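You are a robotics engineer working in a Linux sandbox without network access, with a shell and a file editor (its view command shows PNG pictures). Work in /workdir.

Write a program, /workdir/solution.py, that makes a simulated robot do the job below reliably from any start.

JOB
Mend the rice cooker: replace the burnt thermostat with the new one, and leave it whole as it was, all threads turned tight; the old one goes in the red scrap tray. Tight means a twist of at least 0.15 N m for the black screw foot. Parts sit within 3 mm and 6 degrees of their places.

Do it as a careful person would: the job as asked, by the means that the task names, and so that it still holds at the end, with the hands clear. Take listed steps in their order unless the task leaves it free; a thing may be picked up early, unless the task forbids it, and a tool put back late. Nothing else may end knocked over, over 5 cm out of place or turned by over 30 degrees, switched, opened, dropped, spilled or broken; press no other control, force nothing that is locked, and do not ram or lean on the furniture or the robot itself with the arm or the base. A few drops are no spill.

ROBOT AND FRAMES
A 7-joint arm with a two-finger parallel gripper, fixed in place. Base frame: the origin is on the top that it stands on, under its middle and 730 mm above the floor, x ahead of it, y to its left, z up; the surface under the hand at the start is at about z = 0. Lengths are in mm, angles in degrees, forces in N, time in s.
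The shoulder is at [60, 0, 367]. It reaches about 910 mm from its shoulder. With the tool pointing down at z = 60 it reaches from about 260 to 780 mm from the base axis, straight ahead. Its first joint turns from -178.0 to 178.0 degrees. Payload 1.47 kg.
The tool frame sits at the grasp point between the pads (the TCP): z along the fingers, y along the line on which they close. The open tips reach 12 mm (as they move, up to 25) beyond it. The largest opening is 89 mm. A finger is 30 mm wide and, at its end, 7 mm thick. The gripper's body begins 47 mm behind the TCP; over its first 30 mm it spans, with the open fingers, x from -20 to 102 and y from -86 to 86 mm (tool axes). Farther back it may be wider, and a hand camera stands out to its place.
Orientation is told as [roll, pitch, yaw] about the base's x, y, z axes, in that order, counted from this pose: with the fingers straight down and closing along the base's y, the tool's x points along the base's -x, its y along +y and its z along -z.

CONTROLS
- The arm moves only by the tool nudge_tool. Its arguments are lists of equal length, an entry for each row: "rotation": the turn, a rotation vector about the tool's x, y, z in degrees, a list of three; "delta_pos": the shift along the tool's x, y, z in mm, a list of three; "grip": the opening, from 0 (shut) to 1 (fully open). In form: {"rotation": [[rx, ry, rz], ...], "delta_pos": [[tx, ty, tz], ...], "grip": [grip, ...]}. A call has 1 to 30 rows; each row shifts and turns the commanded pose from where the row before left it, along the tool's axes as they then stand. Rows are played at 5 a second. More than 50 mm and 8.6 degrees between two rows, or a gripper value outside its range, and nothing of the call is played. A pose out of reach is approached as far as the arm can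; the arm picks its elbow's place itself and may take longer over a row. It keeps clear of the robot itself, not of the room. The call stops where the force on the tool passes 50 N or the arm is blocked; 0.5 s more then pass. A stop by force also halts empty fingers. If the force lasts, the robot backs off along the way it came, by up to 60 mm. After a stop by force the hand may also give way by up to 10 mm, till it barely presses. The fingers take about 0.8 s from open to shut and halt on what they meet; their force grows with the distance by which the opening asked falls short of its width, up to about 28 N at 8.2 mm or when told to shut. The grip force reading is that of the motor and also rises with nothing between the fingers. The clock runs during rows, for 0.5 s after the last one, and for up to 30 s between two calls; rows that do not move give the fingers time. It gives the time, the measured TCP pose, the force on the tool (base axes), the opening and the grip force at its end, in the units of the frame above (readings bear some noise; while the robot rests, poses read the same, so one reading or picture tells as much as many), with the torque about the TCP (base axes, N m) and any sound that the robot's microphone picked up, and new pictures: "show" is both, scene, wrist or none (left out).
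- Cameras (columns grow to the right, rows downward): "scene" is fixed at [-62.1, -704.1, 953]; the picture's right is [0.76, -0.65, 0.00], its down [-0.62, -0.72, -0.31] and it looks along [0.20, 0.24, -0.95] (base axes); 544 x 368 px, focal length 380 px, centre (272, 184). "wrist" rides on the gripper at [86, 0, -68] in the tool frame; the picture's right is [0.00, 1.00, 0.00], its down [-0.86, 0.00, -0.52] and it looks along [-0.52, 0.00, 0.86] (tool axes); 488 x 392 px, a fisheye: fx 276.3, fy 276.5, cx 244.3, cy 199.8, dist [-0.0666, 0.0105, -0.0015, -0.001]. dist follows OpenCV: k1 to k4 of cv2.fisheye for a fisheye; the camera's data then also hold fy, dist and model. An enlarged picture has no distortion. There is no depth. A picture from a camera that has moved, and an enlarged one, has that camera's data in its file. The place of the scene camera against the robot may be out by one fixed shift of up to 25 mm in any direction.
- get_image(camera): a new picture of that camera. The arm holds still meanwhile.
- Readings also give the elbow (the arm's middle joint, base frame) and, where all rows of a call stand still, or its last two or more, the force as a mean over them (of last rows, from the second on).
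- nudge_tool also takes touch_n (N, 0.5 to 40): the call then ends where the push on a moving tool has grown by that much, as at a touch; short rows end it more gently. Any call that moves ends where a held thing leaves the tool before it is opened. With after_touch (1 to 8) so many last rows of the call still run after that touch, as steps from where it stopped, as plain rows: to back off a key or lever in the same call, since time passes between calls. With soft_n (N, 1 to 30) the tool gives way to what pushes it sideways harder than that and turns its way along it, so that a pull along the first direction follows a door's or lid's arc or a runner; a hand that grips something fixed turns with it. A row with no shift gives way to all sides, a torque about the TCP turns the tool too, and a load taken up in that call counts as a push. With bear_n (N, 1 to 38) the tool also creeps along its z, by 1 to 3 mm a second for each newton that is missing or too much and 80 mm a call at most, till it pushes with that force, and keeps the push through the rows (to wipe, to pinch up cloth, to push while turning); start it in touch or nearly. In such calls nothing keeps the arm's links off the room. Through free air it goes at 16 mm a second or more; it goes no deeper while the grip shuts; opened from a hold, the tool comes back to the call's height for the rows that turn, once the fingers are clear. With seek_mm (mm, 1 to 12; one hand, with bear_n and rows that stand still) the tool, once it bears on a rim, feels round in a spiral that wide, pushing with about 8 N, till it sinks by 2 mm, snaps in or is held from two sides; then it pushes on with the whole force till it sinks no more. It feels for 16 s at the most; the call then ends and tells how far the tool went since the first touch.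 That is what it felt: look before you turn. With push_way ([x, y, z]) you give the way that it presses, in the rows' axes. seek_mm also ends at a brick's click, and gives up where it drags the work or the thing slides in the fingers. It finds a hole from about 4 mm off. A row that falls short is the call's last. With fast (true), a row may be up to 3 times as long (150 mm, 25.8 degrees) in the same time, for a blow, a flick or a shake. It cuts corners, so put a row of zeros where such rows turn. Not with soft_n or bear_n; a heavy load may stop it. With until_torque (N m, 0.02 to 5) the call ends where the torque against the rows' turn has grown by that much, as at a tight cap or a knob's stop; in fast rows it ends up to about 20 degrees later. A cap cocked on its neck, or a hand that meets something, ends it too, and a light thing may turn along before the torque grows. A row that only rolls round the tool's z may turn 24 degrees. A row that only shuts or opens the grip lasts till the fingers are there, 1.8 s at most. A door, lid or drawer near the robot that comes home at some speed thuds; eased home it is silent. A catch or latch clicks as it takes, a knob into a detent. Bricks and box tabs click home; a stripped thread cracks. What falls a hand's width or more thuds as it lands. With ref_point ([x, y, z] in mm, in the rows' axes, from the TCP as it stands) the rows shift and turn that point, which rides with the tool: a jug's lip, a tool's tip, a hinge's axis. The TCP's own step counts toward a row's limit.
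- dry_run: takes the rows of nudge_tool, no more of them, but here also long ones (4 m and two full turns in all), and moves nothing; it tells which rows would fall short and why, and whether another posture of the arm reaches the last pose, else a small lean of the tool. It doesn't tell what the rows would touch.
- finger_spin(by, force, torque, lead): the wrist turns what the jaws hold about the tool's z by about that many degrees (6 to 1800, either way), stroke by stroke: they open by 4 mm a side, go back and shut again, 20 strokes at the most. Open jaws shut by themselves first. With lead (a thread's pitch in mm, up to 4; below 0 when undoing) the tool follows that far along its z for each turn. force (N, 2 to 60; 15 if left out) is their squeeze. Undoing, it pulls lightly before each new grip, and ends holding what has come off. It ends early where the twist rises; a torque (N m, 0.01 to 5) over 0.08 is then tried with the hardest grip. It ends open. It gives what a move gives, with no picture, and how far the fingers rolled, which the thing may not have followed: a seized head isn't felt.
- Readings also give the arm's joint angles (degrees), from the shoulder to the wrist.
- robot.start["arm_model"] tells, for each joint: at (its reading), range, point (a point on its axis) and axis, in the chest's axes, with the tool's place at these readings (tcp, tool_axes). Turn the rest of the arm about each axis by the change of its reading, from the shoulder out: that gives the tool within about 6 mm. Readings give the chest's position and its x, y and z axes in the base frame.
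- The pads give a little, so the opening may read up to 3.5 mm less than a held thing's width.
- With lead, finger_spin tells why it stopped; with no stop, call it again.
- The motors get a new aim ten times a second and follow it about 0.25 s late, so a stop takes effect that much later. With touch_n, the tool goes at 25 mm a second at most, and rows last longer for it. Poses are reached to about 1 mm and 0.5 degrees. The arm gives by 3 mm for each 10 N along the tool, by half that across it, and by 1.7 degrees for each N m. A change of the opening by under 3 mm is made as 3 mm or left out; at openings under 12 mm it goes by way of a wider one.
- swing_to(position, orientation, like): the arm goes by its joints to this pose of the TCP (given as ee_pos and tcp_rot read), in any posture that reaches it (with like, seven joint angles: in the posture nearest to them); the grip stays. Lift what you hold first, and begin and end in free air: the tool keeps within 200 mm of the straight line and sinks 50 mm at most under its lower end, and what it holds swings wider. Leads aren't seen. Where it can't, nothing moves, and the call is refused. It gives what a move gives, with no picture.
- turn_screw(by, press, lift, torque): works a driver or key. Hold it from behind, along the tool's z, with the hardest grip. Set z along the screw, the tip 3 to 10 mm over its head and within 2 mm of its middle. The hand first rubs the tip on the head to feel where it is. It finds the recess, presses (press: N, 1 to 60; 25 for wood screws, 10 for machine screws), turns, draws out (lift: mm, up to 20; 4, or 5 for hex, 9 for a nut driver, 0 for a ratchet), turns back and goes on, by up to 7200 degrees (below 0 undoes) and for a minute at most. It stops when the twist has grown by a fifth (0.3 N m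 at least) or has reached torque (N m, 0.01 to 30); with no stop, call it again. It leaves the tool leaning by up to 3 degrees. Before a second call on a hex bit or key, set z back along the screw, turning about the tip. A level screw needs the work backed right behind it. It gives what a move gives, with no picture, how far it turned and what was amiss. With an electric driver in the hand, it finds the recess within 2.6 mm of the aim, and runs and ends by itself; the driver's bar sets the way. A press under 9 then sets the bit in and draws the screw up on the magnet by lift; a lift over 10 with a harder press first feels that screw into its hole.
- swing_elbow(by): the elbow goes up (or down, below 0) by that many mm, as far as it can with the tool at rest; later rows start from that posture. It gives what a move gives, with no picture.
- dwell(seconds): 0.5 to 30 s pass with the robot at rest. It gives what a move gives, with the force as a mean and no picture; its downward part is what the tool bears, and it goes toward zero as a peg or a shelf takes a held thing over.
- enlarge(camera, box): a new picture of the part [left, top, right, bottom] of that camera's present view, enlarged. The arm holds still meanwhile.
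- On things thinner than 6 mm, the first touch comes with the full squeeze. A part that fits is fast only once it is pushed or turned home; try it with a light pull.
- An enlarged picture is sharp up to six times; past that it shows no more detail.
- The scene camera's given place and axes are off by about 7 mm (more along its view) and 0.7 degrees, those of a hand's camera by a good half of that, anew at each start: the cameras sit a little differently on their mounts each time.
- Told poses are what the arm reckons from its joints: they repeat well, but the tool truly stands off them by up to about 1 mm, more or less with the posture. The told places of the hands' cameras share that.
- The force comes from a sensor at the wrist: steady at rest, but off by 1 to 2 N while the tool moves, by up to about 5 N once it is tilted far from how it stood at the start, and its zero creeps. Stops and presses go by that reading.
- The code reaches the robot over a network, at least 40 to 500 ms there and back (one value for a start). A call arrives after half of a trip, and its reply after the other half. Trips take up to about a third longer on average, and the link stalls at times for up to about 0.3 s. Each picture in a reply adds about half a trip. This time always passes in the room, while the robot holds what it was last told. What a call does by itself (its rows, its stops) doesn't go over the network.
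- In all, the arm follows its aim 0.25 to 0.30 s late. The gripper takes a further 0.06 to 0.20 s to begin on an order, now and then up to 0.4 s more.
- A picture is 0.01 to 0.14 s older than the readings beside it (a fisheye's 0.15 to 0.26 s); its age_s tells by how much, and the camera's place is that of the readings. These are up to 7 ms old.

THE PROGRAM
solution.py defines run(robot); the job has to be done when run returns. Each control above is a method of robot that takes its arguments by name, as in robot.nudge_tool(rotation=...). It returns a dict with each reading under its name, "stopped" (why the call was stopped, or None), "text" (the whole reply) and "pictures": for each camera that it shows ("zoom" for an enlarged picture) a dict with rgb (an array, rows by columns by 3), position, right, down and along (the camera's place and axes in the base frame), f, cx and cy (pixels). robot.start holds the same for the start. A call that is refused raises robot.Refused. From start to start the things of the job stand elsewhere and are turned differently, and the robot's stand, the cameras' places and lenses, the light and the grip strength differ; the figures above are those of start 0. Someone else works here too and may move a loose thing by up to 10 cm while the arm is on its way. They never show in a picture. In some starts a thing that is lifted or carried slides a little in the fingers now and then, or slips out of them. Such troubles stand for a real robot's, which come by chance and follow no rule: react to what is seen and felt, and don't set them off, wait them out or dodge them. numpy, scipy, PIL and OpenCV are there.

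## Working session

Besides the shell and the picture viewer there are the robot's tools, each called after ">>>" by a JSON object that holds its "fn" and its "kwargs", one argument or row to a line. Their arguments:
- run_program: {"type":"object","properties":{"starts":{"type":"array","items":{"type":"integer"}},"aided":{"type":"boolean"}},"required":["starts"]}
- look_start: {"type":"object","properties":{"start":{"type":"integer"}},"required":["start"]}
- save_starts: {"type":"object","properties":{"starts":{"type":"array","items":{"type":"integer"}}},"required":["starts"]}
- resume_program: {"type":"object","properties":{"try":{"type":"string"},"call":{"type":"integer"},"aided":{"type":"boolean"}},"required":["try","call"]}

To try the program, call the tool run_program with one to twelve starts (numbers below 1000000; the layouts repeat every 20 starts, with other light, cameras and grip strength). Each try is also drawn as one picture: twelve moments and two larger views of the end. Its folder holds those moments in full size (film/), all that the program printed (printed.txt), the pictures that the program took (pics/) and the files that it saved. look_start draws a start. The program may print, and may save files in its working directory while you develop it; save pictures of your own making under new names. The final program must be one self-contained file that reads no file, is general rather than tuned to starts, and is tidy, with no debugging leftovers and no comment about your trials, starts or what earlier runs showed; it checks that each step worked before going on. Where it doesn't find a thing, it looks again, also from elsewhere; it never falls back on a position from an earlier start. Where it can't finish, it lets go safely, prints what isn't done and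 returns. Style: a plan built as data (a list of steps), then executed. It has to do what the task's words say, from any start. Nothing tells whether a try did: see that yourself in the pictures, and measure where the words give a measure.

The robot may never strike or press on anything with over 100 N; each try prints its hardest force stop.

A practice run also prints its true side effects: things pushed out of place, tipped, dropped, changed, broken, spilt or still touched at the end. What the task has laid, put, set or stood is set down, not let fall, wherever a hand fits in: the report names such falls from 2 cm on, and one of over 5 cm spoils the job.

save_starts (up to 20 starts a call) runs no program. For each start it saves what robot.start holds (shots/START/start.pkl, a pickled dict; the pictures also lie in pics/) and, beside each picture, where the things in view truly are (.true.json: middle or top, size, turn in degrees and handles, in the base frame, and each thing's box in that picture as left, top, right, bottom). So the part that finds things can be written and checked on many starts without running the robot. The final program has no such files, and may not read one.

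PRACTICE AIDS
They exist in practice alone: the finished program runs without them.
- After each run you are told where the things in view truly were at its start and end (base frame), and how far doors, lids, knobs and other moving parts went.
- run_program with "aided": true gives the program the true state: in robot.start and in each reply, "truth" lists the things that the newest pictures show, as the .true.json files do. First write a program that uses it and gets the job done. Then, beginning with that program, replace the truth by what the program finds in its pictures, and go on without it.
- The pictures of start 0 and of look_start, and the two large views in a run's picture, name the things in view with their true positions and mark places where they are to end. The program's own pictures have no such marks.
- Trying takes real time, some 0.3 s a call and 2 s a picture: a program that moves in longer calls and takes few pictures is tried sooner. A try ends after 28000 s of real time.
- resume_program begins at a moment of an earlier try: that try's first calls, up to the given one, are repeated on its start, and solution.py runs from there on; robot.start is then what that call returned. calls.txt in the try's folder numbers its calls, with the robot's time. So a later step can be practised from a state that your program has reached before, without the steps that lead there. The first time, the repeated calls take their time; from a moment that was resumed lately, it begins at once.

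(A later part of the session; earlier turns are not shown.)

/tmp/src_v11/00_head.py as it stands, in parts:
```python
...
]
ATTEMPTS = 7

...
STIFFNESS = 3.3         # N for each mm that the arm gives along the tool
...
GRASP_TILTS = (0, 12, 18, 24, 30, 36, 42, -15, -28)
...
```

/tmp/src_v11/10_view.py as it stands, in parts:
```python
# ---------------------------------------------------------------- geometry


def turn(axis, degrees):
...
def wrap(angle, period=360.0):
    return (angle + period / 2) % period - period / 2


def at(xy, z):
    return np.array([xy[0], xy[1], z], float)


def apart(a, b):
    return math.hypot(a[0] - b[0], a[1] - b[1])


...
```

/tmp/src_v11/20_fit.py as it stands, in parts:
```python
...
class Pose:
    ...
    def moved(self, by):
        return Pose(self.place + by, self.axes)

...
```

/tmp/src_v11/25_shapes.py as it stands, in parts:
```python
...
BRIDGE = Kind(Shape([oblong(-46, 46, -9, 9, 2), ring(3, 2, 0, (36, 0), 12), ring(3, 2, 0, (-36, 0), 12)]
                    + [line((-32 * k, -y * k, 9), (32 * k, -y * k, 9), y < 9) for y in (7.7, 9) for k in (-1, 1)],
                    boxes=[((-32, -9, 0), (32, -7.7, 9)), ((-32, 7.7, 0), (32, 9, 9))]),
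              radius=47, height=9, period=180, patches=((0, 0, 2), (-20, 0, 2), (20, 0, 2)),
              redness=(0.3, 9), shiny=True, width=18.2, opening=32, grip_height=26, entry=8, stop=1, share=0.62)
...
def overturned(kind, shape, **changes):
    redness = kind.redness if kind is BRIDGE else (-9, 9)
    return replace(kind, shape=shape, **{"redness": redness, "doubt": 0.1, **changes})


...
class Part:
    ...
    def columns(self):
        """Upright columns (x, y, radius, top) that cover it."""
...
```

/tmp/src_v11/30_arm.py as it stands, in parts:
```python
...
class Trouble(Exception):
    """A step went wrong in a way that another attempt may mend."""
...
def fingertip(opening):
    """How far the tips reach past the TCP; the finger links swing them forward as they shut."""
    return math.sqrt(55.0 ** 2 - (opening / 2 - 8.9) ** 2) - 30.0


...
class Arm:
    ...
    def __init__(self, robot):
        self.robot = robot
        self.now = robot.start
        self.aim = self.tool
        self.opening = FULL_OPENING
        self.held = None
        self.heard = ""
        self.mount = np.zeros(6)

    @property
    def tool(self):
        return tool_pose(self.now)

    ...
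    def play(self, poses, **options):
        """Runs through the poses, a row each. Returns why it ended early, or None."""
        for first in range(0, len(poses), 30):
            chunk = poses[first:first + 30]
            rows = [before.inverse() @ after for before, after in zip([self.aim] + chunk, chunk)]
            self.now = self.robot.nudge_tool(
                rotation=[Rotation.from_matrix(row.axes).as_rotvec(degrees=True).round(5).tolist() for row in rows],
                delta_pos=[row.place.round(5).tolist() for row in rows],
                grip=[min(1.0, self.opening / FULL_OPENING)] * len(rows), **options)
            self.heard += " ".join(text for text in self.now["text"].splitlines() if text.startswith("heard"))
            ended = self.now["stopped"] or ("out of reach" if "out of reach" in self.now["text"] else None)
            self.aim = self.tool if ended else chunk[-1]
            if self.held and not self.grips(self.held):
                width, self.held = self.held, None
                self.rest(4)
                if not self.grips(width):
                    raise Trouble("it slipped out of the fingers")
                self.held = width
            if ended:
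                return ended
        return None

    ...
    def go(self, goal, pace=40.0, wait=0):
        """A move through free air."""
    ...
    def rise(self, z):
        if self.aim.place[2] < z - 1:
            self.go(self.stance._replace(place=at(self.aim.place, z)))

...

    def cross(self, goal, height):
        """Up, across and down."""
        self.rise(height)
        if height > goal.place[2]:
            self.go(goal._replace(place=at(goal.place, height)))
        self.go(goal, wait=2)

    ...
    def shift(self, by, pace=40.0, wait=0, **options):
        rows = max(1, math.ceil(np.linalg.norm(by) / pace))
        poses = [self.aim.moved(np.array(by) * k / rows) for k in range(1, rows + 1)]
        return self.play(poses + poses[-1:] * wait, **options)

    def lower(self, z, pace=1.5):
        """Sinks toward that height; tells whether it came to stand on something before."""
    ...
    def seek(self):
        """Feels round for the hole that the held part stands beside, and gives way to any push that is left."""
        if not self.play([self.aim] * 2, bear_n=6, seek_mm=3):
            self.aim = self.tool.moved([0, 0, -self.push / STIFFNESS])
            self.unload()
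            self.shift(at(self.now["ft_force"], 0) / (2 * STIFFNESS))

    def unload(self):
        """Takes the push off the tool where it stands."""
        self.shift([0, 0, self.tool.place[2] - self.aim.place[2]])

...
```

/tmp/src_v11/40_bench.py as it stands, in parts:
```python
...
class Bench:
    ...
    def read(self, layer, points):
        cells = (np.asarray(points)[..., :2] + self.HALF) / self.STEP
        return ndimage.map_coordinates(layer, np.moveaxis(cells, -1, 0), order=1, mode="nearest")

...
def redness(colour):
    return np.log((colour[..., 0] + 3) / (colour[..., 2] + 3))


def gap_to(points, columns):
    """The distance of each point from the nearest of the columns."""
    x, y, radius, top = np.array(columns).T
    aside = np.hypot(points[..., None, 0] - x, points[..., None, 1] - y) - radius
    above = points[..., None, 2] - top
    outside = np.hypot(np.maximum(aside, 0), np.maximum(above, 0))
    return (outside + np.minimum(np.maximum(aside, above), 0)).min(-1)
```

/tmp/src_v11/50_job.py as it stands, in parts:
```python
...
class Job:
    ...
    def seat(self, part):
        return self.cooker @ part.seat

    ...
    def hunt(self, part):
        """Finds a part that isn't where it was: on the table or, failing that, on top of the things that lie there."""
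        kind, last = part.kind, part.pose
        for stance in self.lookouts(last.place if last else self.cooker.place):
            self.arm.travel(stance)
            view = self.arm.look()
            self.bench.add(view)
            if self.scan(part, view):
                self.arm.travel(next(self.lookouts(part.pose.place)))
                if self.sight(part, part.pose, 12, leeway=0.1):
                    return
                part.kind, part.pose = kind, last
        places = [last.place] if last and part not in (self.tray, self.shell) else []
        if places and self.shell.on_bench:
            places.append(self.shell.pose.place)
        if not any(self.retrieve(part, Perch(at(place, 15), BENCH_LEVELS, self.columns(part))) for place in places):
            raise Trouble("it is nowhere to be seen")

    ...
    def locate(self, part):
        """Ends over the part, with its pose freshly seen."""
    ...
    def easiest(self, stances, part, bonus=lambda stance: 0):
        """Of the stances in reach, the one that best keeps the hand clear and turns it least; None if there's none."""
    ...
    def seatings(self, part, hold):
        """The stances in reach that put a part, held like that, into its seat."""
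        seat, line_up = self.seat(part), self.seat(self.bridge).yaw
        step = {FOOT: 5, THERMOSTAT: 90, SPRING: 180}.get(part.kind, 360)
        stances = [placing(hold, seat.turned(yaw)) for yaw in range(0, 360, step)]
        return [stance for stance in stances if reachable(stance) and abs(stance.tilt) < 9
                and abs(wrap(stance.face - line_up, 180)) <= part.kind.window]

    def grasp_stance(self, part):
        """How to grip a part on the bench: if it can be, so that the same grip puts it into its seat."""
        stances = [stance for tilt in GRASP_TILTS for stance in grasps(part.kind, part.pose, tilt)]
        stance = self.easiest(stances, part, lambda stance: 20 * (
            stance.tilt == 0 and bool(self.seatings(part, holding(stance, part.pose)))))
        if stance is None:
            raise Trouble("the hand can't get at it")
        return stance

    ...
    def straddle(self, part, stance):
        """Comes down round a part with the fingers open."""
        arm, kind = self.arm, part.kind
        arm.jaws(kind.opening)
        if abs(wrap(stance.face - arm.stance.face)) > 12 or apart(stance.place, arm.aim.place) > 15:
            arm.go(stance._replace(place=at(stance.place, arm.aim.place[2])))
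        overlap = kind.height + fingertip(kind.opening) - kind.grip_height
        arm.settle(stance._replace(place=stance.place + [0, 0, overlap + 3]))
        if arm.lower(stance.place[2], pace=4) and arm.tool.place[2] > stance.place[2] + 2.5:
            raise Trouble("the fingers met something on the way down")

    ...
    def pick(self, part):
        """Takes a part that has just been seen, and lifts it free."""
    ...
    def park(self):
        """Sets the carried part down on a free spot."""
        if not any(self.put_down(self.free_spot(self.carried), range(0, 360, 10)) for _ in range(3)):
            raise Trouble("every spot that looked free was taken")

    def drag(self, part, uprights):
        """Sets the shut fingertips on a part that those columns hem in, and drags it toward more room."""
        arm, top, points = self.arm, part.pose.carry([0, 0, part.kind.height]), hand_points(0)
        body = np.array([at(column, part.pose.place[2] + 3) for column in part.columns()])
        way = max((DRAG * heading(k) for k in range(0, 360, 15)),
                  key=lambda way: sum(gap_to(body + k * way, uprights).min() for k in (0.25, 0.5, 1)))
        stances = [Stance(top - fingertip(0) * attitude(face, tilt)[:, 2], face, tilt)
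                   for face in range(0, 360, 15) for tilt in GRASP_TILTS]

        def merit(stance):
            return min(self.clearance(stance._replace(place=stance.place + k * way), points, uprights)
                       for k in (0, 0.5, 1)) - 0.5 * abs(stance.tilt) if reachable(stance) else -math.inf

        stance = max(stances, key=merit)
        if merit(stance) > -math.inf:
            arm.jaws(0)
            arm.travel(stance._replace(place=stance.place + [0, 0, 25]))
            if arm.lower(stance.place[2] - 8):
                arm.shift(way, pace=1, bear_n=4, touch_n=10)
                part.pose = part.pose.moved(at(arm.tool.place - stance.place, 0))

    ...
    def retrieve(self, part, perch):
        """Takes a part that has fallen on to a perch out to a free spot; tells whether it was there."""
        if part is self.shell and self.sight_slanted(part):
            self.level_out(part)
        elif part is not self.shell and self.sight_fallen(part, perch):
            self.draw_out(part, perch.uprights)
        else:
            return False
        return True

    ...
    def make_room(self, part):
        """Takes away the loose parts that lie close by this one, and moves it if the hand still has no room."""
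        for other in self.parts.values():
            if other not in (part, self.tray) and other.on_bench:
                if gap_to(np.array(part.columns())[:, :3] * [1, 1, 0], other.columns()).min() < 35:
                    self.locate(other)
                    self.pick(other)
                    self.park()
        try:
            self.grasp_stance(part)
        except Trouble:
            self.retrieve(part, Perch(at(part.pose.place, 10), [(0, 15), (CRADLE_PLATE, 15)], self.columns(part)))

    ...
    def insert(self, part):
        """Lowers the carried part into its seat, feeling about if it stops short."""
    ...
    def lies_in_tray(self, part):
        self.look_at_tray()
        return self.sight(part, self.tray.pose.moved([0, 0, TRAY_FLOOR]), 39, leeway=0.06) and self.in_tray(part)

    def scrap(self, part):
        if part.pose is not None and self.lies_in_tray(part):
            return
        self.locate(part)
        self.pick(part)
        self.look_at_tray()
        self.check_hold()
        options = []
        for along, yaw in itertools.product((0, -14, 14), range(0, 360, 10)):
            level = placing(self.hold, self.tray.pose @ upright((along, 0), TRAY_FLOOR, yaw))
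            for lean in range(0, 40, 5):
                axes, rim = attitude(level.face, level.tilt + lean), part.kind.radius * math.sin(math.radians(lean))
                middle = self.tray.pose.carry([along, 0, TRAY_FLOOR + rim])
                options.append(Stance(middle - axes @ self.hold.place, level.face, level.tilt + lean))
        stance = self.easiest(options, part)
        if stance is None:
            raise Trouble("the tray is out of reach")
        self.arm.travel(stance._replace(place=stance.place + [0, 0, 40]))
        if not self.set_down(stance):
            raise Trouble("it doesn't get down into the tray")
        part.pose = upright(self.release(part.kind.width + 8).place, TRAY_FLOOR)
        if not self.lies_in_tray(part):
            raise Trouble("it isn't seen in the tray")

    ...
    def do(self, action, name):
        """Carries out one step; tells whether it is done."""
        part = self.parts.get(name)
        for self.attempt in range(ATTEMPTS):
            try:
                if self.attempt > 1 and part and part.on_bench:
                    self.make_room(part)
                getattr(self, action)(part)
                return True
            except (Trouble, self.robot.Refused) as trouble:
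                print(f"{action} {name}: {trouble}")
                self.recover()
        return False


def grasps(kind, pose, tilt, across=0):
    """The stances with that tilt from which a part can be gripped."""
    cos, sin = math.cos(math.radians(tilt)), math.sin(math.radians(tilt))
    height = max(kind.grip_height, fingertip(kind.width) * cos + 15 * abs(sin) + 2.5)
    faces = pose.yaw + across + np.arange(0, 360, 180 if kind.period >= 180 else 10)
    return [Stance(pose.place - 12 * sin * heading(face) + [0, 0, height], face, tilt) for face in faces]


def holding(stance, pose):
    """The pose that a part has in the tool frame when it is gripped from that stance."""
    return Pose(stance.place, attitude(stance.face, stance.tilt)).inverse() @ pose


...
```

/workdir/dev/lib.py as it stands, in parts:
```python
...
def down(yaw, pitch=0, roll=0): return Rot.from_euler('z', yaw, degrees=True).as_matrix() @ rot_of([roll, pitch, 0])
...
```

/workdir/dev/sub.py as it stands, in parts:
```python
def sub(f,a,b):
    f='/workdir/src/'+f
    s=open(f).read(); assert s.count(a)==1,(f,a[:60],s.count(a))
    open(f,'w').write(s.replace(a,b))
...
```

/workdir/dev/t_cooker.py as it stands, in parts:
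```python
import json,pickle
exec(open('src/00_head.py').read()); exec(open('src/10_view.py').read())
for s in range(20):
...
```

```bash
cd /workdir && cat > /tmp/e.py <<'EOF'
exec(open('/workdir/dev/sub.py').read())
sub('00_head.py','ATTEMPTS = 7','ATTEMPTS = 9')
sub('10_view.py','# ---------------------------------------------------------------- geometry','\n\n# ---------------------------------------------------------------- geometry')
sub('25_shapes.py','''    redness = kind.redness if kind is BRIDGE else (-9, 9)
''','''    redness = (BRIDGE.redness[0], 0.95) if kind is BRIDGE else (-9, 9)    # the tray's walls are redder than that
''')
sub('30_arm.py','''        self.mount = np.zeros(6)

''','''        self.mount = np.zeros(6)
        self.wary = False       # whether something has gone wrong, so that things may not be where they seem

''')
sub('30_arm.py','''    def cross(self, goal, height):
        """Up, across and down."""
        self.rise(height)
        if height > goal.place[2]:
            self.go(goal._replace(place=at(goal.place, height)))
''','''    def feel_down(self, z):
        """A wary hand comes down to that height by touch."""
        if self.wary and self.lower(z, pace=5) and self.now["stopped"]:
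            raise Trouble("the hand met something on the way down")

    def cross(self, goal, height):
        """Up, across and down."""
        self.rise(height)
        if height > goal.place[2]:
            self.go(goal._replace(place=at(goal.place, height)))
            self.feel_down(goal.place[2])
''')
sub('50_job.py','''        if abs(wrap(stance.face - arm.stance.face)) > 12 or apart(stance.place, arm.aim.place) > 15:
            arm.go(stance._replace(place=at(stance.place, arm.aim.place[2])))
        overlap = kind.height + fingertip(kind.opening) - kind.grip_height
''','''        if arm.wary or abs(wrap(stance.face - arm.stance.face)) > 12 or apart(stance.place, arm.aim.place) > 15:
            arm.go(stance._replace(place=at(stance.place, arm.aim.place[2])))
        overlap = kind.height + fingertip(kind.opening) - kind.grip_height
        arm.feel_down(stance.place[2] + overlap + 7)
''')
sub('50_job.py','''                arm.shift(way, pace=1, bear_n=4, touch_n=10)
                part.pose''','''                arm.shift(way, pace=1, bear_n=4, touch_n=10)
                part.pose''')
sub('30_arm.py','''            self.aim = self.tool if ended else chunk[-1]
''','''            self.aim = self.tool if ended else chunk[-1]
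            if "bear_n" in options and not ended:
                self.aim = self.tool.moved([0, 0, -self.push / STIFFNESS])
''')
sub('30_arm.py','''            self.aim = self.tool.moved([0, 0, -self.push / STIFFNESS])
            self.unload()
''','''            self.unload()
''')
sub('50_job.py','''tells whether it was there."""
''','''tells whether it was there."""
        self.arm.wary = True
''')
sub('50_job.py','''        for self.attempt in range(ATTEMPTS):
            try:
''','''        for self.attempt in range(ATTEMPTS):
            self.arm.wary = self.attempt > 0
            try:
''')
sub('50_job.py','''            places.append(self.shell.pose.place)
''','''            places.insert(self.attempt % 2, self.shell.pose.place)
''')
sub('50_job.py','''        if part.pose is not None and self.lies_in_tray(part):
            return
''','''        set_down = part.on_bench    # if it has slipped and fallen into the tray, it is taken up and set down anew
        if part.pose is not None and self.lies_in_tray(part) and set_down:
            return
''')
sub('50_job.py','''            if other not in (part, self.tray) and other.on_bench:
                if gap_to(np.array(part.columns())[:, :3] * [1, 1, 0], other.columns()).min() < 35:
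                    self.locate(other)
                    self.pick(other)
                    self.park()
        try:
            self.grasp_stance(part)
        except Trouble:
            self.retrieve(''','''            if other not in (part, self.tray) and other.on_bench and self.easiest_grasp(other):
                if gap_to(np.array(part.columns())[:, :3] * [1, 1, 0], other.columns()).min() < 35:
                    self.locate(other)
                    self.pick(other)
                    self.park()
        if not self.easiest_grasp(part):
            self.retrieve(''')
sub('50_job.py','''    def grasp_stance(self, part):
        """How to grip a part on the bench: if it can be, so that the same grip puts it into its seat."""
        stances = [stance for tilt in GRASP_TILTS for stance in grasps(part.kind, part.pose, tilt)]
        stance = self.easiest(stances, part, lambda stance: 20 * (
            stance.tilt == 0 and bool(self.seatings(part, holding(stance, part.pose)))))
        if stance is None:
''','''    def easiest_grasp(self, part):
        """How to grip a part on the bench: if it can be, so that the same grip puts it into its seat."""
        stances = [stance for tilt in GRASP_TILTS for stance in grasps(part.kind, part.pose, tilt)]
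        return self.easiest(stances, part, lambda stance: 20 * (
            stance.tilt == 0 and bool(self.seatings(part, holding(stance, part.pose)))))

    def grasp_stance(self, part):
        stance = self.easiest_grasp(part)
        if stance is None:
''')
EOF
python /tmp/e.py && dev/build.sh dev/debug.py dev/stress.py && awk 'length>120' src/*.py; grep -n "bear_n" src/*.py; grep -n "bear_n" runs/058_start325/log.txt | head -5; grep -n -A6 "bear_n': 4" runs/058_start325/log.txt | head -40
```

```text
2110 solution.py
src/30_arm.py:128:            if "bear_n" in options and not ended:
src/30_arm.py:256:        if not self.play([self.aim] * 2, bear_n=6, seek_mm=3):
src/50_job.py:430:                arm.shift(way, pace=1, bear_n=4, touch_n=10)
385:   #311 nudge n30 t530 p[143.6 -263.8 119.4] r[0.1 -0.2 -180.0] F[0.4 0.0 1.0] Tz0.0 w0.0 g22.0 j3 -55 j7 -54 {'bear_n': 4, 'touch_n': 10} stopped in row 3: the force on the tool changed by as much a 
413:   #331 nudge n30 t576 p[165.1 -283.8 106.8] r[0.1 0.0 180.0] F[0.2 0.2 0.4] Tz0.0 w0.0 g22.7 j3 -5 j7 -70 {'bear_n': 4, 'touch_n': 10}  
385:   #311 nudge n30 t530 p[143.6 -263.8 119.4] r[0.1 -0.2 -180.0] F[0.4 0.0 1.0] Tz0.0 w0.0 g22.0 j3 -55 j7 -54 {'bear_n': 4, 'touch_n': 10} stopped in row 3: the force on the tool changed by as much a 
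386-!! take_off spring: it lay where the fingers can't get round it
387- > recover []
388-   #312 nudge n1 t531 p[143.6 -263.8 119.4] r[0.1 -0.2 -180.0] F[0.3 0.0 0.8] Tz-0.01 w0.0 g22.2 j3 -55 j7 -54   
389-   #313 nudge n1 t532 p[143.7 -264.2 120.3] r[0.1 -0.2 -180.0] F[0.4 0.2 1.9] Tz-0.01 w8.0 g0.0 j3 -55 j7 -54   
390-   #314 nudge n2 t534 p[143.1 -263.8 179.9] r[0.2 -0.1 -180.0] F[0.5 -0.2 0.5] Tz0.0 w8.0 g0.1 j3 -45 j7 -49   
391- > take_off ['spring']
--
413:   #331 nudge n30 t576 p[165.1 -283.8 106.8] r[0.1 0.0 180.0] F[0.2 0.2 0.4] Tz0.0 w0.0 g22.7 j3 -5 j7 -70 {'bear_n': 4, 'touch_n': 10}  
414-!! take_off spring: it lay where the fingers can't get round it
415- > recover []
416-   #332 nudge n1 t578 p[164.8 -284.0 96.4] r[0.0 0.0 179.9] F[-0.1 0.3 0.5] Tz0.0 w0.0 g22.5 j3 -5 j7 -70  stopped in row 1: the force on the tool passed its limit at  
417-   #333 nudge n1 t579 p[165.2 -283.2 96.9] r[-0.1 0.0 180.0] F[0.3 1.2 2.2] Tz0.01 w9.6 g0.1 j3 -5 j7 -70   
418-   #334 nudge n3 t580 p[164.3 -283.1 180.3] r[0.2 0.1 179.9] F[0.1 0.0 0.1] Tz-0.01 w9.9 g0.1 j3 -6 j7 -68   
419- > take_off ['spring']
```

>>> {"fn": "run_program", "kwargs": {
  "starts": [316,317,322,325,331,334],
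  "aided": true
}}

```text
start 316: the program ran to its end; ended at 2345 s after 1312 calls; force stops 0; side effects: none; picture: runs/059_start316/film.png
truly, at the start (base frame, mm): new thermostat middle [113.0, -548.0, 14.0], turned 82.0 degrees; cream base shell middle [217.0, -280.0, 107.0], turned -90.0 degrees; metal bridge middle [217.0, -280.0, 103.0], turned -90.0 degrees; black screw foot middle [277.0, -280.0, 121.0], turned -90.0 degrees; black screw foot middle [187.0, -332.0, 121.0], turned -90.0 degrees; black screw foot middle [187.0, -228.0, 121.0], turned -90.0 degrees; scrap tray top [232.0, -457.0, 4.0], turned -176.0 degrees; large yellow transformer middle [363.0, -2.0, 27.0], turned 90.0 degrees; rice cooker leaflet middle [524.0, -413.0, 133.0], turned -89.0 degrees; black round capacitor middle [309.0, -2.0, 22.0], turned -90.0 degrees; finned heat sink middle [365.0, 66.0, 28.0], turned -90.0 degrees; yellow block capacitor middle [309.0, 66.0, 22.0], turned 0.0 degrees; green round capacitor middle [201.0, -2.0, 25.0], turned 90.0 degrees; large brown capacitor middle [255.0, 66.0, 32.0], turned 0.0 degrees
truly, at the end (base frame, mm): new thermostat middle [217.0, -280.0, 78.0], turned 88.0 degrees; cream base shell middle [217.0, -280.0, 107.0], turned -90.0 degrees; black screw foot middle [277.0, -280.0, 122.0], turned 48.0 degrees; black screw foot middle [327.0, -541.0, 10.0], turned 22.0 degrees; black screw foot middle [217.0, -558.0, 10.0], turned 102.0 degrees; burnt thermostat middle [232.0, -455.0, 18.0], turned -95.0 degrees; scrap tray top [232.0, -457.0, 4.0], turned -176.0 degrees; rice cooker leaflet middle [524.0, -413.0, 133.0], turned -89.0 degrees; red scrap tray middle [232.0, -457.0, 13.0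], turned -176.0 degrees; black round capacitor middle [309.0, -2.0, 22.0], turned -90.0 degrees; green round capacitor middle [201.0, -2.0, 25.0], turned 90.0 degrees; large yellow transformer middle [363.0, -2.0, 27.0], turned 90.0 degrees; short white header middle [147.0, -2.0, 18.0], turned -90.0 degrees; large brown capacitor middle [255.0, 66.0, 32.0], turned 0.0 degrees; yellow block capacitor middle [309.0, 66.0, 22.0], turned 0.0 degrees
take_off bridge: LET GO at 70 from the middle, z 181
take_off bridge: the fingers met something on the way down
take_off bridge: the fingers met something on the way down
take_off bridge: the fingers met something on the way down
take_off bridge: the fingers didn't close on it
take_off bridge: the fingers met something on the way down
take_off bridge: the fingers met something on the way down
take_off bridge: the fingers met something on the way down
take_off spring: LET GO at 1 from the middle, z 180
take_off spring: it is nowhere to be seen
put_in spring: LET GO at 260 from the middle, z 143
take_off bridge: LET GO at 174 from the middle, z 181
put_in spring: LET GO at 111 from the middle, z 181
put_in spring: the fingers didn't close on it
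clip_on bridge: LET GO at 4 from the middle, z 146
put_in shell: LET GO at 64 from the middle, z 200
screw_on foot 1: LET GO at 60 from the middle, z 179
cpu 645

start 317: the program ran to its end; ended at 1923 s after 937 calls; force stops 0; side effects: cooker burnt was dropped, not set down; picture: runs/059_start317/film.png
truly, at the start (base frame, mm): new thermostat middle [62.0, -666.0, 14.0], turned 174.0 degrees; cream base shell middle [267.0, -380.0, 107.0], turned -90.0 degrees; black screw foot middle [327.0, -380.0, 121.0], turned -90.0 degrees; black screw foot middle [237.0, -432.0, 121.0], turned -90.0 degrees; black screw foot middle [237.0, -328.0, 121.0], turned -90.0 degrees; scrap tray top [355.0, -536.0, 4.0], turned 36.0 degrees; short white header middle [197.0, -102.0, 18.0], turned -90.0 degrees; green round capacitor middle [251.0, -102.0, 25.0], turned 90.0 degrees; black round capacitor middle [197.0, -34.0, 22.0], turned 0.0 degrees
truly, at the end (base frame, mm): new thermostat middle [267.0, -381.0, 78.0], turned -162.0 degrees; coil spring middle [266.0, -381.0, 92.0], turned -45.0 degrees; cream base shell middle [46.0, -411.0, 19.0], turned -140.0 degrees; metal bridge middle [297.0, -380.0, 77.0], turned -92.0 degrees; black screw foot middle [97.0, -271.0, 10.0], turned 121.0 degrees; black screw foot middle [387.0, -230.0, 10.0], turned 38.0 degrees; black screw foot middle [66.0, -561.0, 10.0], turned 64.0 degrees; burnt thermostat middle [323.0, -541.0, 24.0], turned -70.0 degrees; scrap tray top [357.0, -536.0, 4.0], turned 37.0 degrees; red scrap tray middle [357.0, -536.0, 13.0], turned 37.0 degrees; rice cooker leaflet middle [566.0, -479.0, 133.0], turned -86.0 degrees; green round capacitor middle [251.0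, -102.0, 25.0], turned 90.0 degrees; black round capacitor middle [359.0, -102.0, 22.0], turned -90.0 degrees; large yellow transformer middle [413.0, -102.0, 27.0], turned 90.0 degrees; short white header middle [197.0, -102.0, 18.0], turned -90.0 degrees; large brown capacitor middle [305.0, -34.0, 32.0], turned 0.0 degrees
take_off spring: LET GO at 212 from the middle, z 101
scrap burnt thermostat: LET GO at 176 from the middle, z 183
scrap burnt thermostat: the fingers met something on the way down
put_in new thermostat: LET GO at 351 from the middle, z 146
put_in spring: LET GO at 209 from the middle, z 65
put_in spring: the fingers didn't close on it
take_off spring: LET GO at 100 from the middle, z 180
put_in spring: LET GO at 201 from the middle, z 180
clip_on bridge: LET GO at 1 from the middle, z 157
clip_on bridge: the fingers met something on the way down
clip_on bridge: the fingers met something on the way down
clip_on bridge: the fingers met something on the way down
clip_on bridge: the fingers met something on the way down
clip_on bridge: the fingers met something on the way down
clip_on bridge: the fingers met something on the way down
clip_on bridge: the fingers met something on the way down
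clip_on bridge: the fingers met something on the way down
FAILED clip_on bridge
cpu 567

start 322: the program ran to its end; ended at 1620 s after 987 calls; force stops 0; side effects: none; picture: runs/059_start322/film.png
truly, at the start (base frame, mm): new thermostat middle [411.0, -354.0, 14.0], turned -77.0 degrees; cream base shell middle [267.0, -230.0, 107.0], turned -90.0 degrees; metal bridge middle [267.0, -230.0, 103.0], turned -90.0 degrees; black screw foot middle [327.0, -230.0, 121.0], turned -90.0 degrees; black screw foot middle [237.0, -282.0, 121.0], turned -90.0 degrees; black screw foot middle [237.0, -178.0, 121.0], turned -90.0 degrees; scrap tray top [231.0, -591.0, 4.0], turned -8.0 degrees; rice cooker leaflet middle [572.0, -369.0, 133.0], turned -92.0 degrees; large yellow transformer middle [413.0, 48.0, 27.0], turned 90.0 degrees; black round capacitor middle [359.0, 48.0, 22.0], turned -90.0 degrees; green round capacitor middle [251.0, 48.0, 25.0], turned 90.0 degrees; finned heat sink middle [415.0, 116.0, 28.0], turned -90.0 degrees
truly, at the end (base frame, mm): 
take_off bridge: LET GO at 169 from the middle, z 180
take_off spring: LET GO at 202 from the middle, z 61
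scrap burnt thermostat: LET GO at 341 from the middle, z 191
put_in new thermostat: LET GO at 1 from the middle, z 129
put_in spring: LET GO at 199 from the middle, z 142
take_off bridge: LET GO at 202 from the middle, z 181
take_off spring: LET GO at 233 from the middle, z 102
put_in spring: LET GO at 291 from the middle, z 103
screw_on foot 1: LET GO at 206 from the middle, z 104
cpu 378

start 325: the program ran to its end; ended at 2789 s after 1336 calls; force stops 0; side effects: cooker burnt on the floor; cooker burnt was dropped, not set down; picture: runs/059_start325/film.png
truly, at the start (base frame, mm): new thermostat middle [191.0, -554.0, 14.0], turned 142.0 degrees; cream base shell middle [217.0, -280.0, 107.0], turned -90.0 degrees; metal bridge middle [217.0, -280.0, 103.0], turned -90.0 degrees; black screw foot middle [277.0, -280.0, 121.0], turned -90.0 degrees; black screw foot middle [187.0, -332.0, 121.0], turned -90.0 degrees; black screw foot middle [187.0, -228.0, 121.0], turned -90.0 degrees; scrap tray top [80.0, -435.0, 4.0], turned 59.0 degrees; rice cooker leaflet middle [452.0, -485.0, 133.0], turned -92.0 degrees; large yellow transformer middle [363.0, -2.0, 27.0], turned 90.0 degrees; black round capacitor middle [309.0, -2.0, 22.0], turned -90.0 degrees; green round capacitor middle [201.0, -2.0, 25.0], turned 90.0 degrees; finned heat sink middle [365.0, 66.0, 28.0], turned -90.0 degrees; yellow block capacitor middle [309.0, 66.0, 22.0], turned 0.0 degrees; large brown capacitor middle [255.0, 66.0, 32.0], turned 0.0 degrees; short white header middle [147.0, -2.0, 18.0], turned -90.0 degrees; small teal transformer middle [201.0, 66.0, 22.0], turned -90.0 degrees
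truly, at the end (base frame, mm): new thermostat middle [191.0, -554.0, 14.0], turned 142.0 degrees; coil spring middle [177.0, -479.0, 12.0], turned 110.0 degrees; cream base shell middle [-13.0, -281.0, 19.0], turned -140.0 degrees; metal bridge middle [257.0, -479.0, 5.0], turned -100.0 degrees; black screw foot middle [-21.0, -446.0, 10.0], turned -34.0 degrees; black screw foot middle [27.0, -541.0, 10.0], turned -28.0 degrees; black screw foot middle [106.0, -570.0, 10.0], turned 78.0 degrees; scrap tray top [80.0, -435.0, 4.0], turned 59.0 degrees; red scrap tray middle [80.0, -435.0, 13.0], turned 59.0 degrees; rice cooker leaflet middle [452.0, -485.0, 133.0], turned -92.0 degrees
take_off spring: LET GO at 1 from the middle, z 180
take_off spring: the fingers met something on the way down
take_off spring: it lay where the fingers can't get round it
scrap burnt thermostat: LET GO at 119 from the middle, z 189
scrap burnt thermostat: it is nowhere to be seen
scrap burnt thermostat: it is nowhere to be seen
scrap burnt thermostat: it is nowhere to be seen
scrap burnt thermostat: it is nowhere to be seen
scrap burnt thermostat: it is nowhere to be seen
scrap burnt thermostat: it is nowhere to be seen
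scrap burnt thermostat: it is nowhere to be seen
scrap burnt thermostat: it is nowhere to be seen
FAILED scrap burnt thermostat
cpu 2190

start 331: the program ran to its end; ended at 2074 s after 1088 calls; force stops 0; side effects: none; picture: runs/059_start331/film.png
truly, at the start (base frame, mm): new thermostat middle [382.0, 35.0, 14.0], turned 142.0 degrees; cream base shell middle [592.0, 214.0, 107.0], turned -135.0 degrees; black screw foot middle [634.0, 172.0, 121.0], turned -135.0 degrees; black screw foot middle [534.0, 199.0, 121.0], turned -135.0 degrees; black screw foot middle [607.0, 272.0, 121.0], turned -135.0 degrees; scrap tray top [561.0, 40.0, 4.0], turned 130.0 degrees
truly, at the end (base frame, mm): cream base shell middle [593.0, 214.0, 107.0], turned -135.0 degrees; black screw foot middle [634.0, 172.0, 122.0], turned 167.0 degrees; black screw foot middle [334.0, 224.0, 10.0], turned 64.0 degrees; black screw foot middle [462.0, -5.0, 10.0], turned 7.0 degrees; burnt thermostat middle [561.0, 39.0, 18.0], turned -70.0 degrees; scrap tray top [561.0, 40.0, 4.0], turned 130.0 degrees; red scrap tray middle [561.0, 40.0, 13.0], turned 130.0 degrees; rice cooker leaflet middle [709.0, -72.0, 133.0], turned -132.0 degrees; black round capacitor middle [853.0, 346.0, 22.0], turned -135.0 degrees; green round capacitor middle [777.0, 422.0, 25.0], turned 45.0 degrees; large yellow transformer middle [892.0, 308.0, 27.0], turned 45.0 degrees; short white header middle [739.0, 460.0, 18.0], turned -135.0 degrees
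take_off spring: LET GO at 1 from the middle, z 181
take_off spring: it is nowhere to be seen
take_off spring: it is nowhere to be seen
scrap burnt thermostat: LET GO at 1 from the middle, z 189
put_in spring: it doesn't sit in its place
screw_on foot 1: LET GO at 208 from the middle, z 180
screw_on foot 1: the fingers didn't close on it
cpu 311

start 334: the program ran to its end; ended at 1861 s after 1009 calls; force stops 0; side effects: none; picture: runs/059_start334/film.png
truly, at the start (base frame, mm): new thermostat middle [78.0, -542.0, 14.0], turned -18.0 degrees; cream base shell middle [267.0, -380.0, 107.0], turned -90.0 degrees; metal bridge middle [267.0, -380.0, 103.0], turned -90.0 degrees; black screw foot middle [327.0, -380.0, 121.0], turned -90.0 degrees; black screw foot middle [237.0, -432.0, 121.0], turned -90.0 degrees; black screw foot middle [237.0, -328.0, 121.0], turned -90.0 degrees; scrap tray top [247.0, -567.0, 4.0], turned -129.0 degrees; large yellow transformer middle [413.0, -102.0, 27.0], turned 90.0 degrees; black round capacitor middle [359.0, -102.0, 22.0], turned -90.0 degrees; finned heat sink middle [414.0, -34.0, 28.0], turned -90.0 degrees; yellow block capacitor middle [359.0, -34.0, 22.0], turned 0.0 degrees; large brown capacitor middle [305.0, -34.0, 32.0], turned 0.0 degrees; green round capacitor middle [251.0, -102.0, 25.0], turned 90.0 degrees; small teal transformer middle [251.0, -34.0, 22.0], turned -90.0 degrees; short white header middle [197.0, -102.0, 18.0], turned -90.0 degrees; black round capacitor middle [197.0, -34.0, 22.0], turned 0.0 degrees
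truly, at the end (base frame, mm): cream base shell middle [267.0, -380.0, 107.0], turned -90.0 degrees; black screw foot middle [327.0, -380.0, 122.0], turned 79.0 degrees; black screw foot middle [147.0, -530.0, 10.0], turned 112.0 degrees; black screw foot middle [8.0, -271.0, 10.0], turned 40.0 degrees; burnt thermostat middle [256.0, -616.0, 24.0], turned -139.0 degrees; scrap tray top [254.0, -614.0, 4.0], turned -139.0 degrees; rice cooker leaflet middle [504.0, -524.0, 133.0], turned -93.0 degrees; red scrap tray middle [254.0, -614.0, 13.0], turned -139.0 degrees; black round capacitor middle [359.0, -102.0, 22.0], turned -90.0 degrees; green round capacitor middle [251.0, -102.0, 25.0], turned 90.0 degrees; large yellow transformer middle [413.0, -102.0, 27.0], turned 90.0 degrees; short white header middle [197.0, -102.0, 18.0], turned -90.0 degrees
scrap burnt thermostat: LET GO at 99 from the middle, z 189
put_in new thermostat: LET GO at 1 from the middle, z 127
take_off bridge: LET GO at 71 from the middle, z 182
take_off spring: LET GO at 257 from the middle, z 180
put_in spring: LET GO at 290 from the middle, z 104
clip_on bridge: LET GO at 272 from the middle, z 180
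put_in shell: LET GO at 1 from the middle, z 198
cpu 374
```

```bash
cd /workdir && n=$(grep -n "clip_on bridge: LET GO" runs/059_start317/log.txt | cut -d: -f1); tail -n +$n runs/059_start317/log.txt | grep -E "SEE sight_fallen|CRAMPED|!!|touch_n|COOKER" | cut -c1-210 | head -50
```

```text
!! clip_on bridge: LET GO at 1 from the middle, z 157
  COOKER [266.38 -380.58 89.00] yaw -0.3 lean 0.0 shares [0.15, 0.87]
  SEE sight_fallen bridge #773 share 0.75 red 0.58 ok [296.63 -380.72 72.00] yaw 87.8 lean 0.0 TRUE [297.0, -380.0, 77.0] z0 72.0 yaw -92.0 tilt 0
  CRAMPED [297.9 -348.7 99.5] face 88 tilt 0 width 18.2 clear -2.9
   #777 nudge n14 t1435 p[298.9 -348.6 113.5] r[-0.2 0.0 -92.1] F[0.5 -0.2 -0.2] Tz0.01 w23.9 g0.0 j3 -17 j7 -151 {'touch_n': 3.0}  
   #781 nudge n3 t1442 p[298.5 -349.6 107.5] r[0.0 -0.1 -92.0] F[3.4 -0.6 -1.5] Tz-0.01 w23.7 g0.3 j3 -16 j7 -152 {'touch_n': 3.0} stopped in row 3: the force on the tool changed by as much a 
   #782 nudge n6 t1444 p[298.2 -349.4 106.7] r[0.0 -0.1 -92.0] F[3.6 -1.0 -1.9] Tz0.0 w23.7 g0.1 j3 -16 j7 -152 {'touch_n': 3.0} stopped in row 4: the force on the tool changed by as much a 
   #783 nudge n5 t1445 p[298.6 -349.4 106.3] r[0.0 0.0 -92.1] F[2.3 -0.2 -1.2] Tz-0.01 w23.7 g0.0 j3 -16 j7 -152 {'touch_n': 3.0} stopped in row 3: the force on the tool changed by as much a 
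!! clip_on bridge: the fingers met something on the way down
  COOKER [266.62 -380.68 89.00] yaw -0.2 lean 0.0 shares [0.12, 0.89]
  SEE sight_fallen bridge #796 share 0.79 red 0.61 ok [296.80 -381.11 72.61] yaw 87.7 lean 1.1 TRUE [297.0, -380.0, 77.0] z0 72.0 yaw -92.0 tilt 0
  CRAMPED [297.5 -364.2 108.4] face 88 tilt 36 width 18.2 clear 0.2
   #800 nudge n12 t1505 p[297.3 -364.2 123.3] r[-0.4 36.1 -92.6] F[1.3 0.8 -0.6] Tz0.11 w24.4 g0.0 j3 -18 j7 -168 {'touch_n': 3.0}  
   #804 nudge n3 t1512 p[297.6 -364.3 113.2] r[0.1 35.8 -92.1] F[0.7 0.4 0.3] Tz0.08 w24.4 g0.1 j3 -17 j7 -169 {'touch_n': 3.0} stopped in row 3: the force on the tool changed by as much a 
   #805 nudge n4 t1513 p[297.3 -364.5 112.9] r[0.1 35.8 -92.1] F[0.5 1.1 0.2] Tz0.1 w24.4 g0.1 j3 -17 j7 -169 {'touch_n': 3.0} stopped in row 3: the force on the tool changed by as much a 
!! clip_on bridge: the fingers met something on the way down
  COOKER [266.72 -380.33 89.00] yaw -0.2 lean 0.0 shares [0.11, 0.88]
  SEE sight_fallen bridge #818 share 0.70 red 0.69 ok [296.47 -380.83 72.00] yaw 87.8 lean 0.0 TRUE [297.0, -380.0, 77.0] z0 72.0 yaw -92.0 tilt 0
  CRAMPED [297.1 -363.9 107.5] face 88 tilt 36 width 18.2 clear -0.1
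   #822 nudge n12 t1572 p[297.8 -363.3 122.4] r[-0.1 36.2 -92.2] F[1.2 1.1 -0.5] Tz0.1 w24.7 g0.0 j3 -23 j7 -171 {'touch_n': 3.0}  
   #825 nudge n3 t1578 p[296.9 -364.8 112.5] r[0.1 35.7 -92.1] F[0.9 0.9 -0.3] Tz0.08 w24.4 g0.1 j3 -23 j7 -171 {'touch_n': 3.0} stopped in row 3: the force on the tool changed by as much a 
   #826 nudge n4 t1579 p[296.4 -364.3 112.1] r[0.2 35.7 -92.1] F[0.4 1.4 0.0] Tz0.08 w24.4 g0.1 j3 -23 j7 -172 {'touch_n': 3.0} stopped in row 4: the force on the tool changed by as much a 
!! clip_on bridge: the fingers met something on the way down
  COOKER [266.52 -380.49 89.00] yaw -0.2 lean 0.0 shares [0.12, 0.83]
  SEE sight_fallen bridge #839 share 0.73 red 0.61 ok [296.43 -380.77 72.00] yaw 87.7 lean 0.0 TRUE [297.0, -380.0, 77.0] z0 72.0 yaw -92.0 tilt 0
  CRAMPED [297.1 -363.8 107.5] face 88 tilt 36 width 18.2 clear -0.4
   #843 nudge n12 t1642 p[298.2 -363.1 122.1] r[-0.3 36.4 -92.5] F[1.3 1.3 -0.6] Tz0.1 w23.9 g0.1 j3 -24 j7 -171 {'touch_n': 3.0}  
   #847 nudge n3 t1649 p[296.5 -364.6 111.2] r[0.2 35.8 -92.3] F[-0.7 0.5 -0.2] Tz0.03 w23.7 g0.1 j3 -24 j7 -172 {'touch_n': 3.0} stopped in row 3: the force on the tool changed by as much a 
   #848 nudge n3 t1651 p[296.7 -364.7 111.4] r[0.3 35.7 -92.2] F[-0.2 1.3 1.0] Tz0.04 w23.7 g0.1 j3 -24 j7 -172 {'touch_n': 3.0} stopped in row 3: the force on the tool changed by as much a 
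!! clip_on bridge: the fingers met something on the way down
  COOKER [266.69 -380.80 89.00] yaw -0.2 lean 0.0 shares [0.1, 0.89]
  SEE sight_fallen bridge #861 share 0.74 red 0.64 ok [296.54 -380.80 71.85] yaw 87.8 lean 0.9 TRUE [297.0, -380.0, 77.0] z0 72.0 yaw -92.0 tilt 0
  CRAMPED [297.2 -363.9 107.6] face 88 tilt 36 width 18.2 clear -1.5
   #865 nudge n12 t1712 p[297.4 -362.8 121.6] r[-0.5 36.4 -92.7] F[1.2 1.3 -0.6] Tz0.1 w24.4 g0.1 j3 -19 j7 -169 {'touch_n': 3.0}  
   #869 nudge n3 t1719 p[297.0 -364.4 112.6] r[0.4 36.0 -91.8] F[0.9 1.6 -0.3] Tz0.09 w23.9 g0.0 j3 -18 j7 -170 {'touch_n': 3.0} stopped in row 3: the force on the tool changed by as much a 
   #870 nudge n4 t1720 p[296.8 -364.5 112.3] r[0.4 36.0 -91.8] F[0.1 0.6 -0.1] Tz0.05 w23.9 g0.0 j3 -18 j7 -170 {'touch_n': 3.0} stopped in row 4: the force on the tool changed by as much a 
!! clip_on bridge: the fingers met something on the way down
  COOKER [266.85 -380.41 89.00] yaw -0.2 lean 0.0 shares [0.06, 0.9]
  SEE sight_fallen bridge #883 share 0.74 red 0.60 ok [296.52 -380.79 72.00] yaw 87.8 lean 0.0 TRUE [297.0, -380.0, 77.0] z0 72.0 yaw -92.0 tilt 0
  CRAMPED [297.2 -363.9 107.5] face 88 tilt 36 width 18.2 clear -0.7
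   #887 nudge n12 t1781 p[297.6 -363.6 122.5] r[-0.1 36.2 -92.5] F[0.8 1.2 -0.3] Tz0.07 w24.4 g0.1 j3 -22 j7 -170 {'touch_n': 3.0}  
   #889 nudge n3 t1784 p[297.3 -363.7 113.1] r[-0.1 36.2 -92.5] F[0.2 0.7 0.0] Tz0.05 w24.4 g0.0 j3 -22 j7 -171 {'touch_n': 3.0} stopped in row 3: the force on the tool changed by as much a 
   #890 nudge n4 t1785 p[297.4 -363.6 113.2] r[-0.1 36.2 -92.5] F[0.4 1.4 0.1] Tz0.09 w24.4 g0.0 j3 -22 j7 -171 {'touch_n': 3.0} stopped in row 2: the force on the tool changed by as much a 
!! clip_on bridge: the fingers met something on the way down
  COOKER [266.79 -380.44 89.00] yaw -0.2 lean 0.0 shares [0.15, 0.85]
  SEE sight_fallen bridge #905 share 0.76 red 0.61 ok [296.82 -380.90 72.00] yaw 87.7 lean 0.0 TRUE [297.0, -380.0, 77.0] z0 72.0 yaw -92.0 tilt 0
  CRAMPED [297.5 -364.0 107.5] face 88 tilt 36 width 18.2 clear 0.1
   #909 nudge n12 t1848 p[297.6 -362.5 122.2] r[-0.4 36.0 -92.5] F[1.2 0.9 -0.4] Tz0.1 w23.9 g0.1 j3 2 j7 -160 {'touch_n': 3.0}  
   #911 nudge n3 t1851 p[297.1 -362.9 113.1] r[-0.4 36.0 -92.5] F[1.0 1.2 -0.4] Tz0.09 w23.9 g0.1 j3 2 j7 -161 {'touch_n': 3.0} stopped in row 3: the force on the tool changed by as much a 
   #912 nudge n4 t1852 p[297.1 -363.0 113.1] r[-0.3 36.0 -92.4] F[0.9 1.3 -0.2] Tz0.1 w23.9 g0.0 j3 2 j7 -161 {'touch_n': 3.0} stopped in row 2: the force on the tool changed by as much a 
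```

```bash
cd /workdir && n=$(grep -n "take_off bridge: LET GO at 70" runs/059_start316/log.txt | cut -d: -f1); tail -n +$n runs/059_start316/log.txt | grep -E "SEE sight_fallen|CRAMPED|!!|stopped in" | cut -c1-190 | head -45
```

```text
!! take_off bridge: LET GO at 70 from the middle, z 181
  SEE sight_fallen bridge-side #277 share 0.78 red 0.93 ok [192.90 -296.56 72.00] yaw -71.3 lean 0.0 TRUE [193.0, -297.0, 81.0] z0 72.0 yaw -71.0 tilt 90
  CRAMPED [192.9 -296.6 113.0] face -71 tilt 0 width 9.0 clear 1.0
   #284 nudge n3 t489 p[192.9 -296.7 116.0] r[-0.3 0.1 108.8] F[0.3 0.3 1.0] Tz0.0 w14.8 g0.1 j3 -1 j7 4 {'touch_n': 3.0} stopped in row 3: the force on the tool changed by as much a 
   #285 nudge n2 t490 p[193.0 -297.1 116.0] r[-0.3 0.1 108.8] F[0.0 -0.2 0.5] Tz0.0 w14.8 g0.1 j3 -1 j7 4 {'touch_n': 3.0} stopped in row 2: the force on the tool changed by as much a 
!! take_off bridge: the fingers met something on the way down
  SEE sight_fallen bridge-side #298 share 0.85 red 0.94 ok [192.37 -296.61 70.88] yaw -71.3 lean 1.3 TRUE [193.0, -297.0, 81.0] z0 72.0 yaw -71.0 tilt 90
  CRAMPED [192.4 -296.6 111.9] face -71 tilt 0 width 9.0 clear -0.3
   #306 nudge n3 t549 p[191.8 -297.5 116.1] r[0.0 0.1 109.1] F[0.1 -0.1 1.2] Tz0.0 w14.8 g0.1 j3 -6 j7 5 {'touch_n': 3.0} stopped in row 3: the force on the tool changed by as much a 
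   #307 nudge n3 t550 p[192.2 -297.2 116.1] r[0.0 0.1 109.1] F[0.0 0.2 0.8] Tz0.0 w14.8 g0.1 j3 -6 j7 5 {'touch_n': 3.0} stopped in row 3: the force on the tool changed by as much a 
!! take_off bridge: the fingers met something on the way down
  SEE sight_fallen bridge-side #320 share 0.75 red 1.00 NO [193.26 -297.02 72.00] yaw -71.4 lean 0.0 TRUE [193.0, -297.0, 81.0] z0 72.0 yaw -71.0 tilt 90
  SEE sight_fallen bridge-side #325 share 0.87 red 0.59 ok [192.92 -296.88 70.90] yaw -71.1 lean 1.1 TRUE [193.0, -297.0, 81.0] z0 72.0 yaw -71.0 tilt 90
  CRAMPED [192.9 -296.9 111.9] face -71 tilt 0 width 9.0 clear -0.2
   #332 nudge n3 t626 p[193.4 -296.8 116.1] r[0.1 -0.1 108.8] F[-0.2 0.0 0.6] Tz-0.01 w14.4 g0.0 j3 -11 j7 5 {'touch_n': 3.0} stopped in row 3: the force on the tool changed by as much a 
   #333 nudge n3 t627 p[193.5 -297.0 116.1] r[0.1 -0.1 108.9] F[-0.4 0.2 1.2] Tz0.0 w14.4 g0.1 j3 -11 j7 5 {'touch_n': 3.0} stopped in row 3: the force on the tool changed by as much a 
!! take_off bridge: the fingers met something on the way down
  SEE sight_fallen bridge-side #346 share 0.77 red 0.57 ok [193.14 -297.27 72.77] yaw -71.3 lean 0.4 TRUE [193.0, -297.0, 81.0] z0 72.0 yaw -71.0 tilt 90
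  CRAMPED [193.1 -297.3 113.8] face -71 tilt 0 width 9.0 clear 0.4
   #354 nudge n3 t685 p[193.4 -298.6 115.8] r[-0.1 0.1 108.3] F[-0.3 0.4 1.1] Tz0.0 w15.2 g0.0 j3 -14 j7 5 {'touch_n': 3.0} stopped in row 3: the force on the tool changed by as much a 
   #355 nudge n2 t686 p[193.0 -298.2 115.9] r[-0.1 0.1 108.3] F[-0.2 0.3 0.4] Tz-0.01 w15.2 g0.0 j3 -14 j7 5 {'touch_n': 3.0} stopped in row 2: the force on the tool changed by as much a 
!! take_off bridge: the fingers didn't close on it
  SEE sight_fallen bridge-side #372 share 0.79 red 0.81 ok [193.16 -296.38 72.00] yaw -71.4 lean 0.0 TRUE [193.0, -297.0, 81.0] z0 72.0 yaw -71.0 tilt 90
  CRAMPED [193.2 -296.4 113.0] face -71 tilt 0 width 9.0 clear 0.7
   #378 nudge n3 t746 p[193.6 -296.6 116.0] r[0.0 -0.1 108.7] F[-0.2 0.2 1.2] Tz-0.01 w14.8 g0.0 j3 -17 j7 4 {'touch_n': 3.0} stopped in row 3: the force on the tool changed by as much a 
   #379 nudge n2 t747 p[193.7 -296.8 116.0] r[0.0 -0.1 108.7] F[-0.2 -0.1 0.9] Tz-0.02 w14.8 g0.0 j3 -17 j7 4 {'touch_n': 3.0} stopped in row 2: the force on the tool changed by as much a 
!! take_off bridge: the fingers met something on the way down
  SEE sight_fallen bridge-side #392 share 0.80 red 0.89 ok [192.89 -296.31 72.00] yaw -71.3 lean 0.0 TRUE [193.0, -297.0, 81.0] z0 72.0 yaw -71.0 tilt 90
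  CRAMPED [192.9 -296.3 113.0] face -71 tilt 0 width 9.0 clear 2.3
   #398 nudge n3 t801 p[192.8 -296.3 116.1] r[-0.1 -0.1 108.7] F[-0.4 0.2 0.5] Tz-0.01 w14.8 g0.0 j3 -22 j7 4 {'touch_n': 3.0} stopped in row 3: the force on the tool changed by as much a 
   #399 nudge n3 t803 p[192.9 -296.3 116.1] r[0.0 -0.1 108.7] F[0.2 0.3 0.7] Tz-0.01 w14.8 g0.1 j3 -22 j7 4 {'touch_n': 3.0} stopped in row 3: the force on the tool changed by as much a 
!! take_off bridge: the fingers met something on the way down
  SEE sight_fallen bridge-side #412 share 0.83 red 0.94 ok [192.83 -296.54 71.13] yaw -71.2 lean 1.2 TRUE [193.0, -297.0, 81.0] z0 72.0 yaw -71.0 tilt 90
  CRAMPED [192.8 -296.5 112.1] face -71 tilt 0 width 9.0 clear 0.4
   #420 nudge n3 t861 p[193.6 -297.2 116.0] r[-0.2 0.2 108.8] F[0.1 0.2 0.4] Tz-0.01 w14.8 g0.1 j3 -26 j7 3 {'touch_n': 3.0} stopped in row 3: the force on the tool changed by as much a 
   #421 nudge n3 t862 p[193.4 -296.8 116.0] r[-0.2 0.2 108.8] F[0.2 0.1 0.3] Tz-0.01 w14.8 g0.0 j3 -26 j7 3 {'touch_n': 3.0} stopped in row 3: the force on the tool changed by as much a 
!! take_off bridge: the fingers met something on the way down
  SEE sight_fallen bridge-lean1 #434 share 0.66 red 0.46 ok [188.79 -296.41 71.13] yaw -71.2 lean 0.2 TRUE [193.0, -297.0, 81.0] z0 72.0 yaw -71.0 tilt 90
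  CRAMPED [175.9 -258.5 99.4] face -71 tilt 0 width 16.5 clear 1.3
   #442 nudge n5 t922 p[177.0 -258.2 103.7] r[0.1 -0.2 108.8] F[1.6 1.2 -0.5] Tz-0.03 w22.4 g0.1 j3 -27 j7 8 {'touch_n': 3.0} stopped in row 5: the force on the tool changed by as much a 
   #454 nudge n9 t942 p[96.3 -409.5 28.1] r[0.0 0.0 90.1] F[-0.3 0.1 0.6] Tz-0.01 w8.8 g28.1 j3 -16 j7 -21 {'touch_n': 3.0} stopped in row 6: the force on the tool changed by as much a 
   #455 nudge n6 t943 p[96.3 -409.5 28.1] r[0.0 0.0 90.1] F[-0.3 0.1 0.5] Tz-0.01 w8.8 g27.8 j3 -16 j7 -21 {'touch_n': 3.0} stopped in row 2: the force on the tool changed by as much a 
!! take_off spring: LET GO at 1 from the middle, z 180
  SEE sight_fallen spring #482 share 0.41 red 0.17 NO [221.23 -286.38 99.00] yaw -3.4 lean 0.0 TRUE [216.0, -287.0, 95.0] z0 85.0 yaw -95.0 tilt 15
  SEE sight_fallen spring-lying #487 share 0.50 red 0.05 NO [144.97 -282.04 82.01] yaw 175.1 lean 0.8 
```

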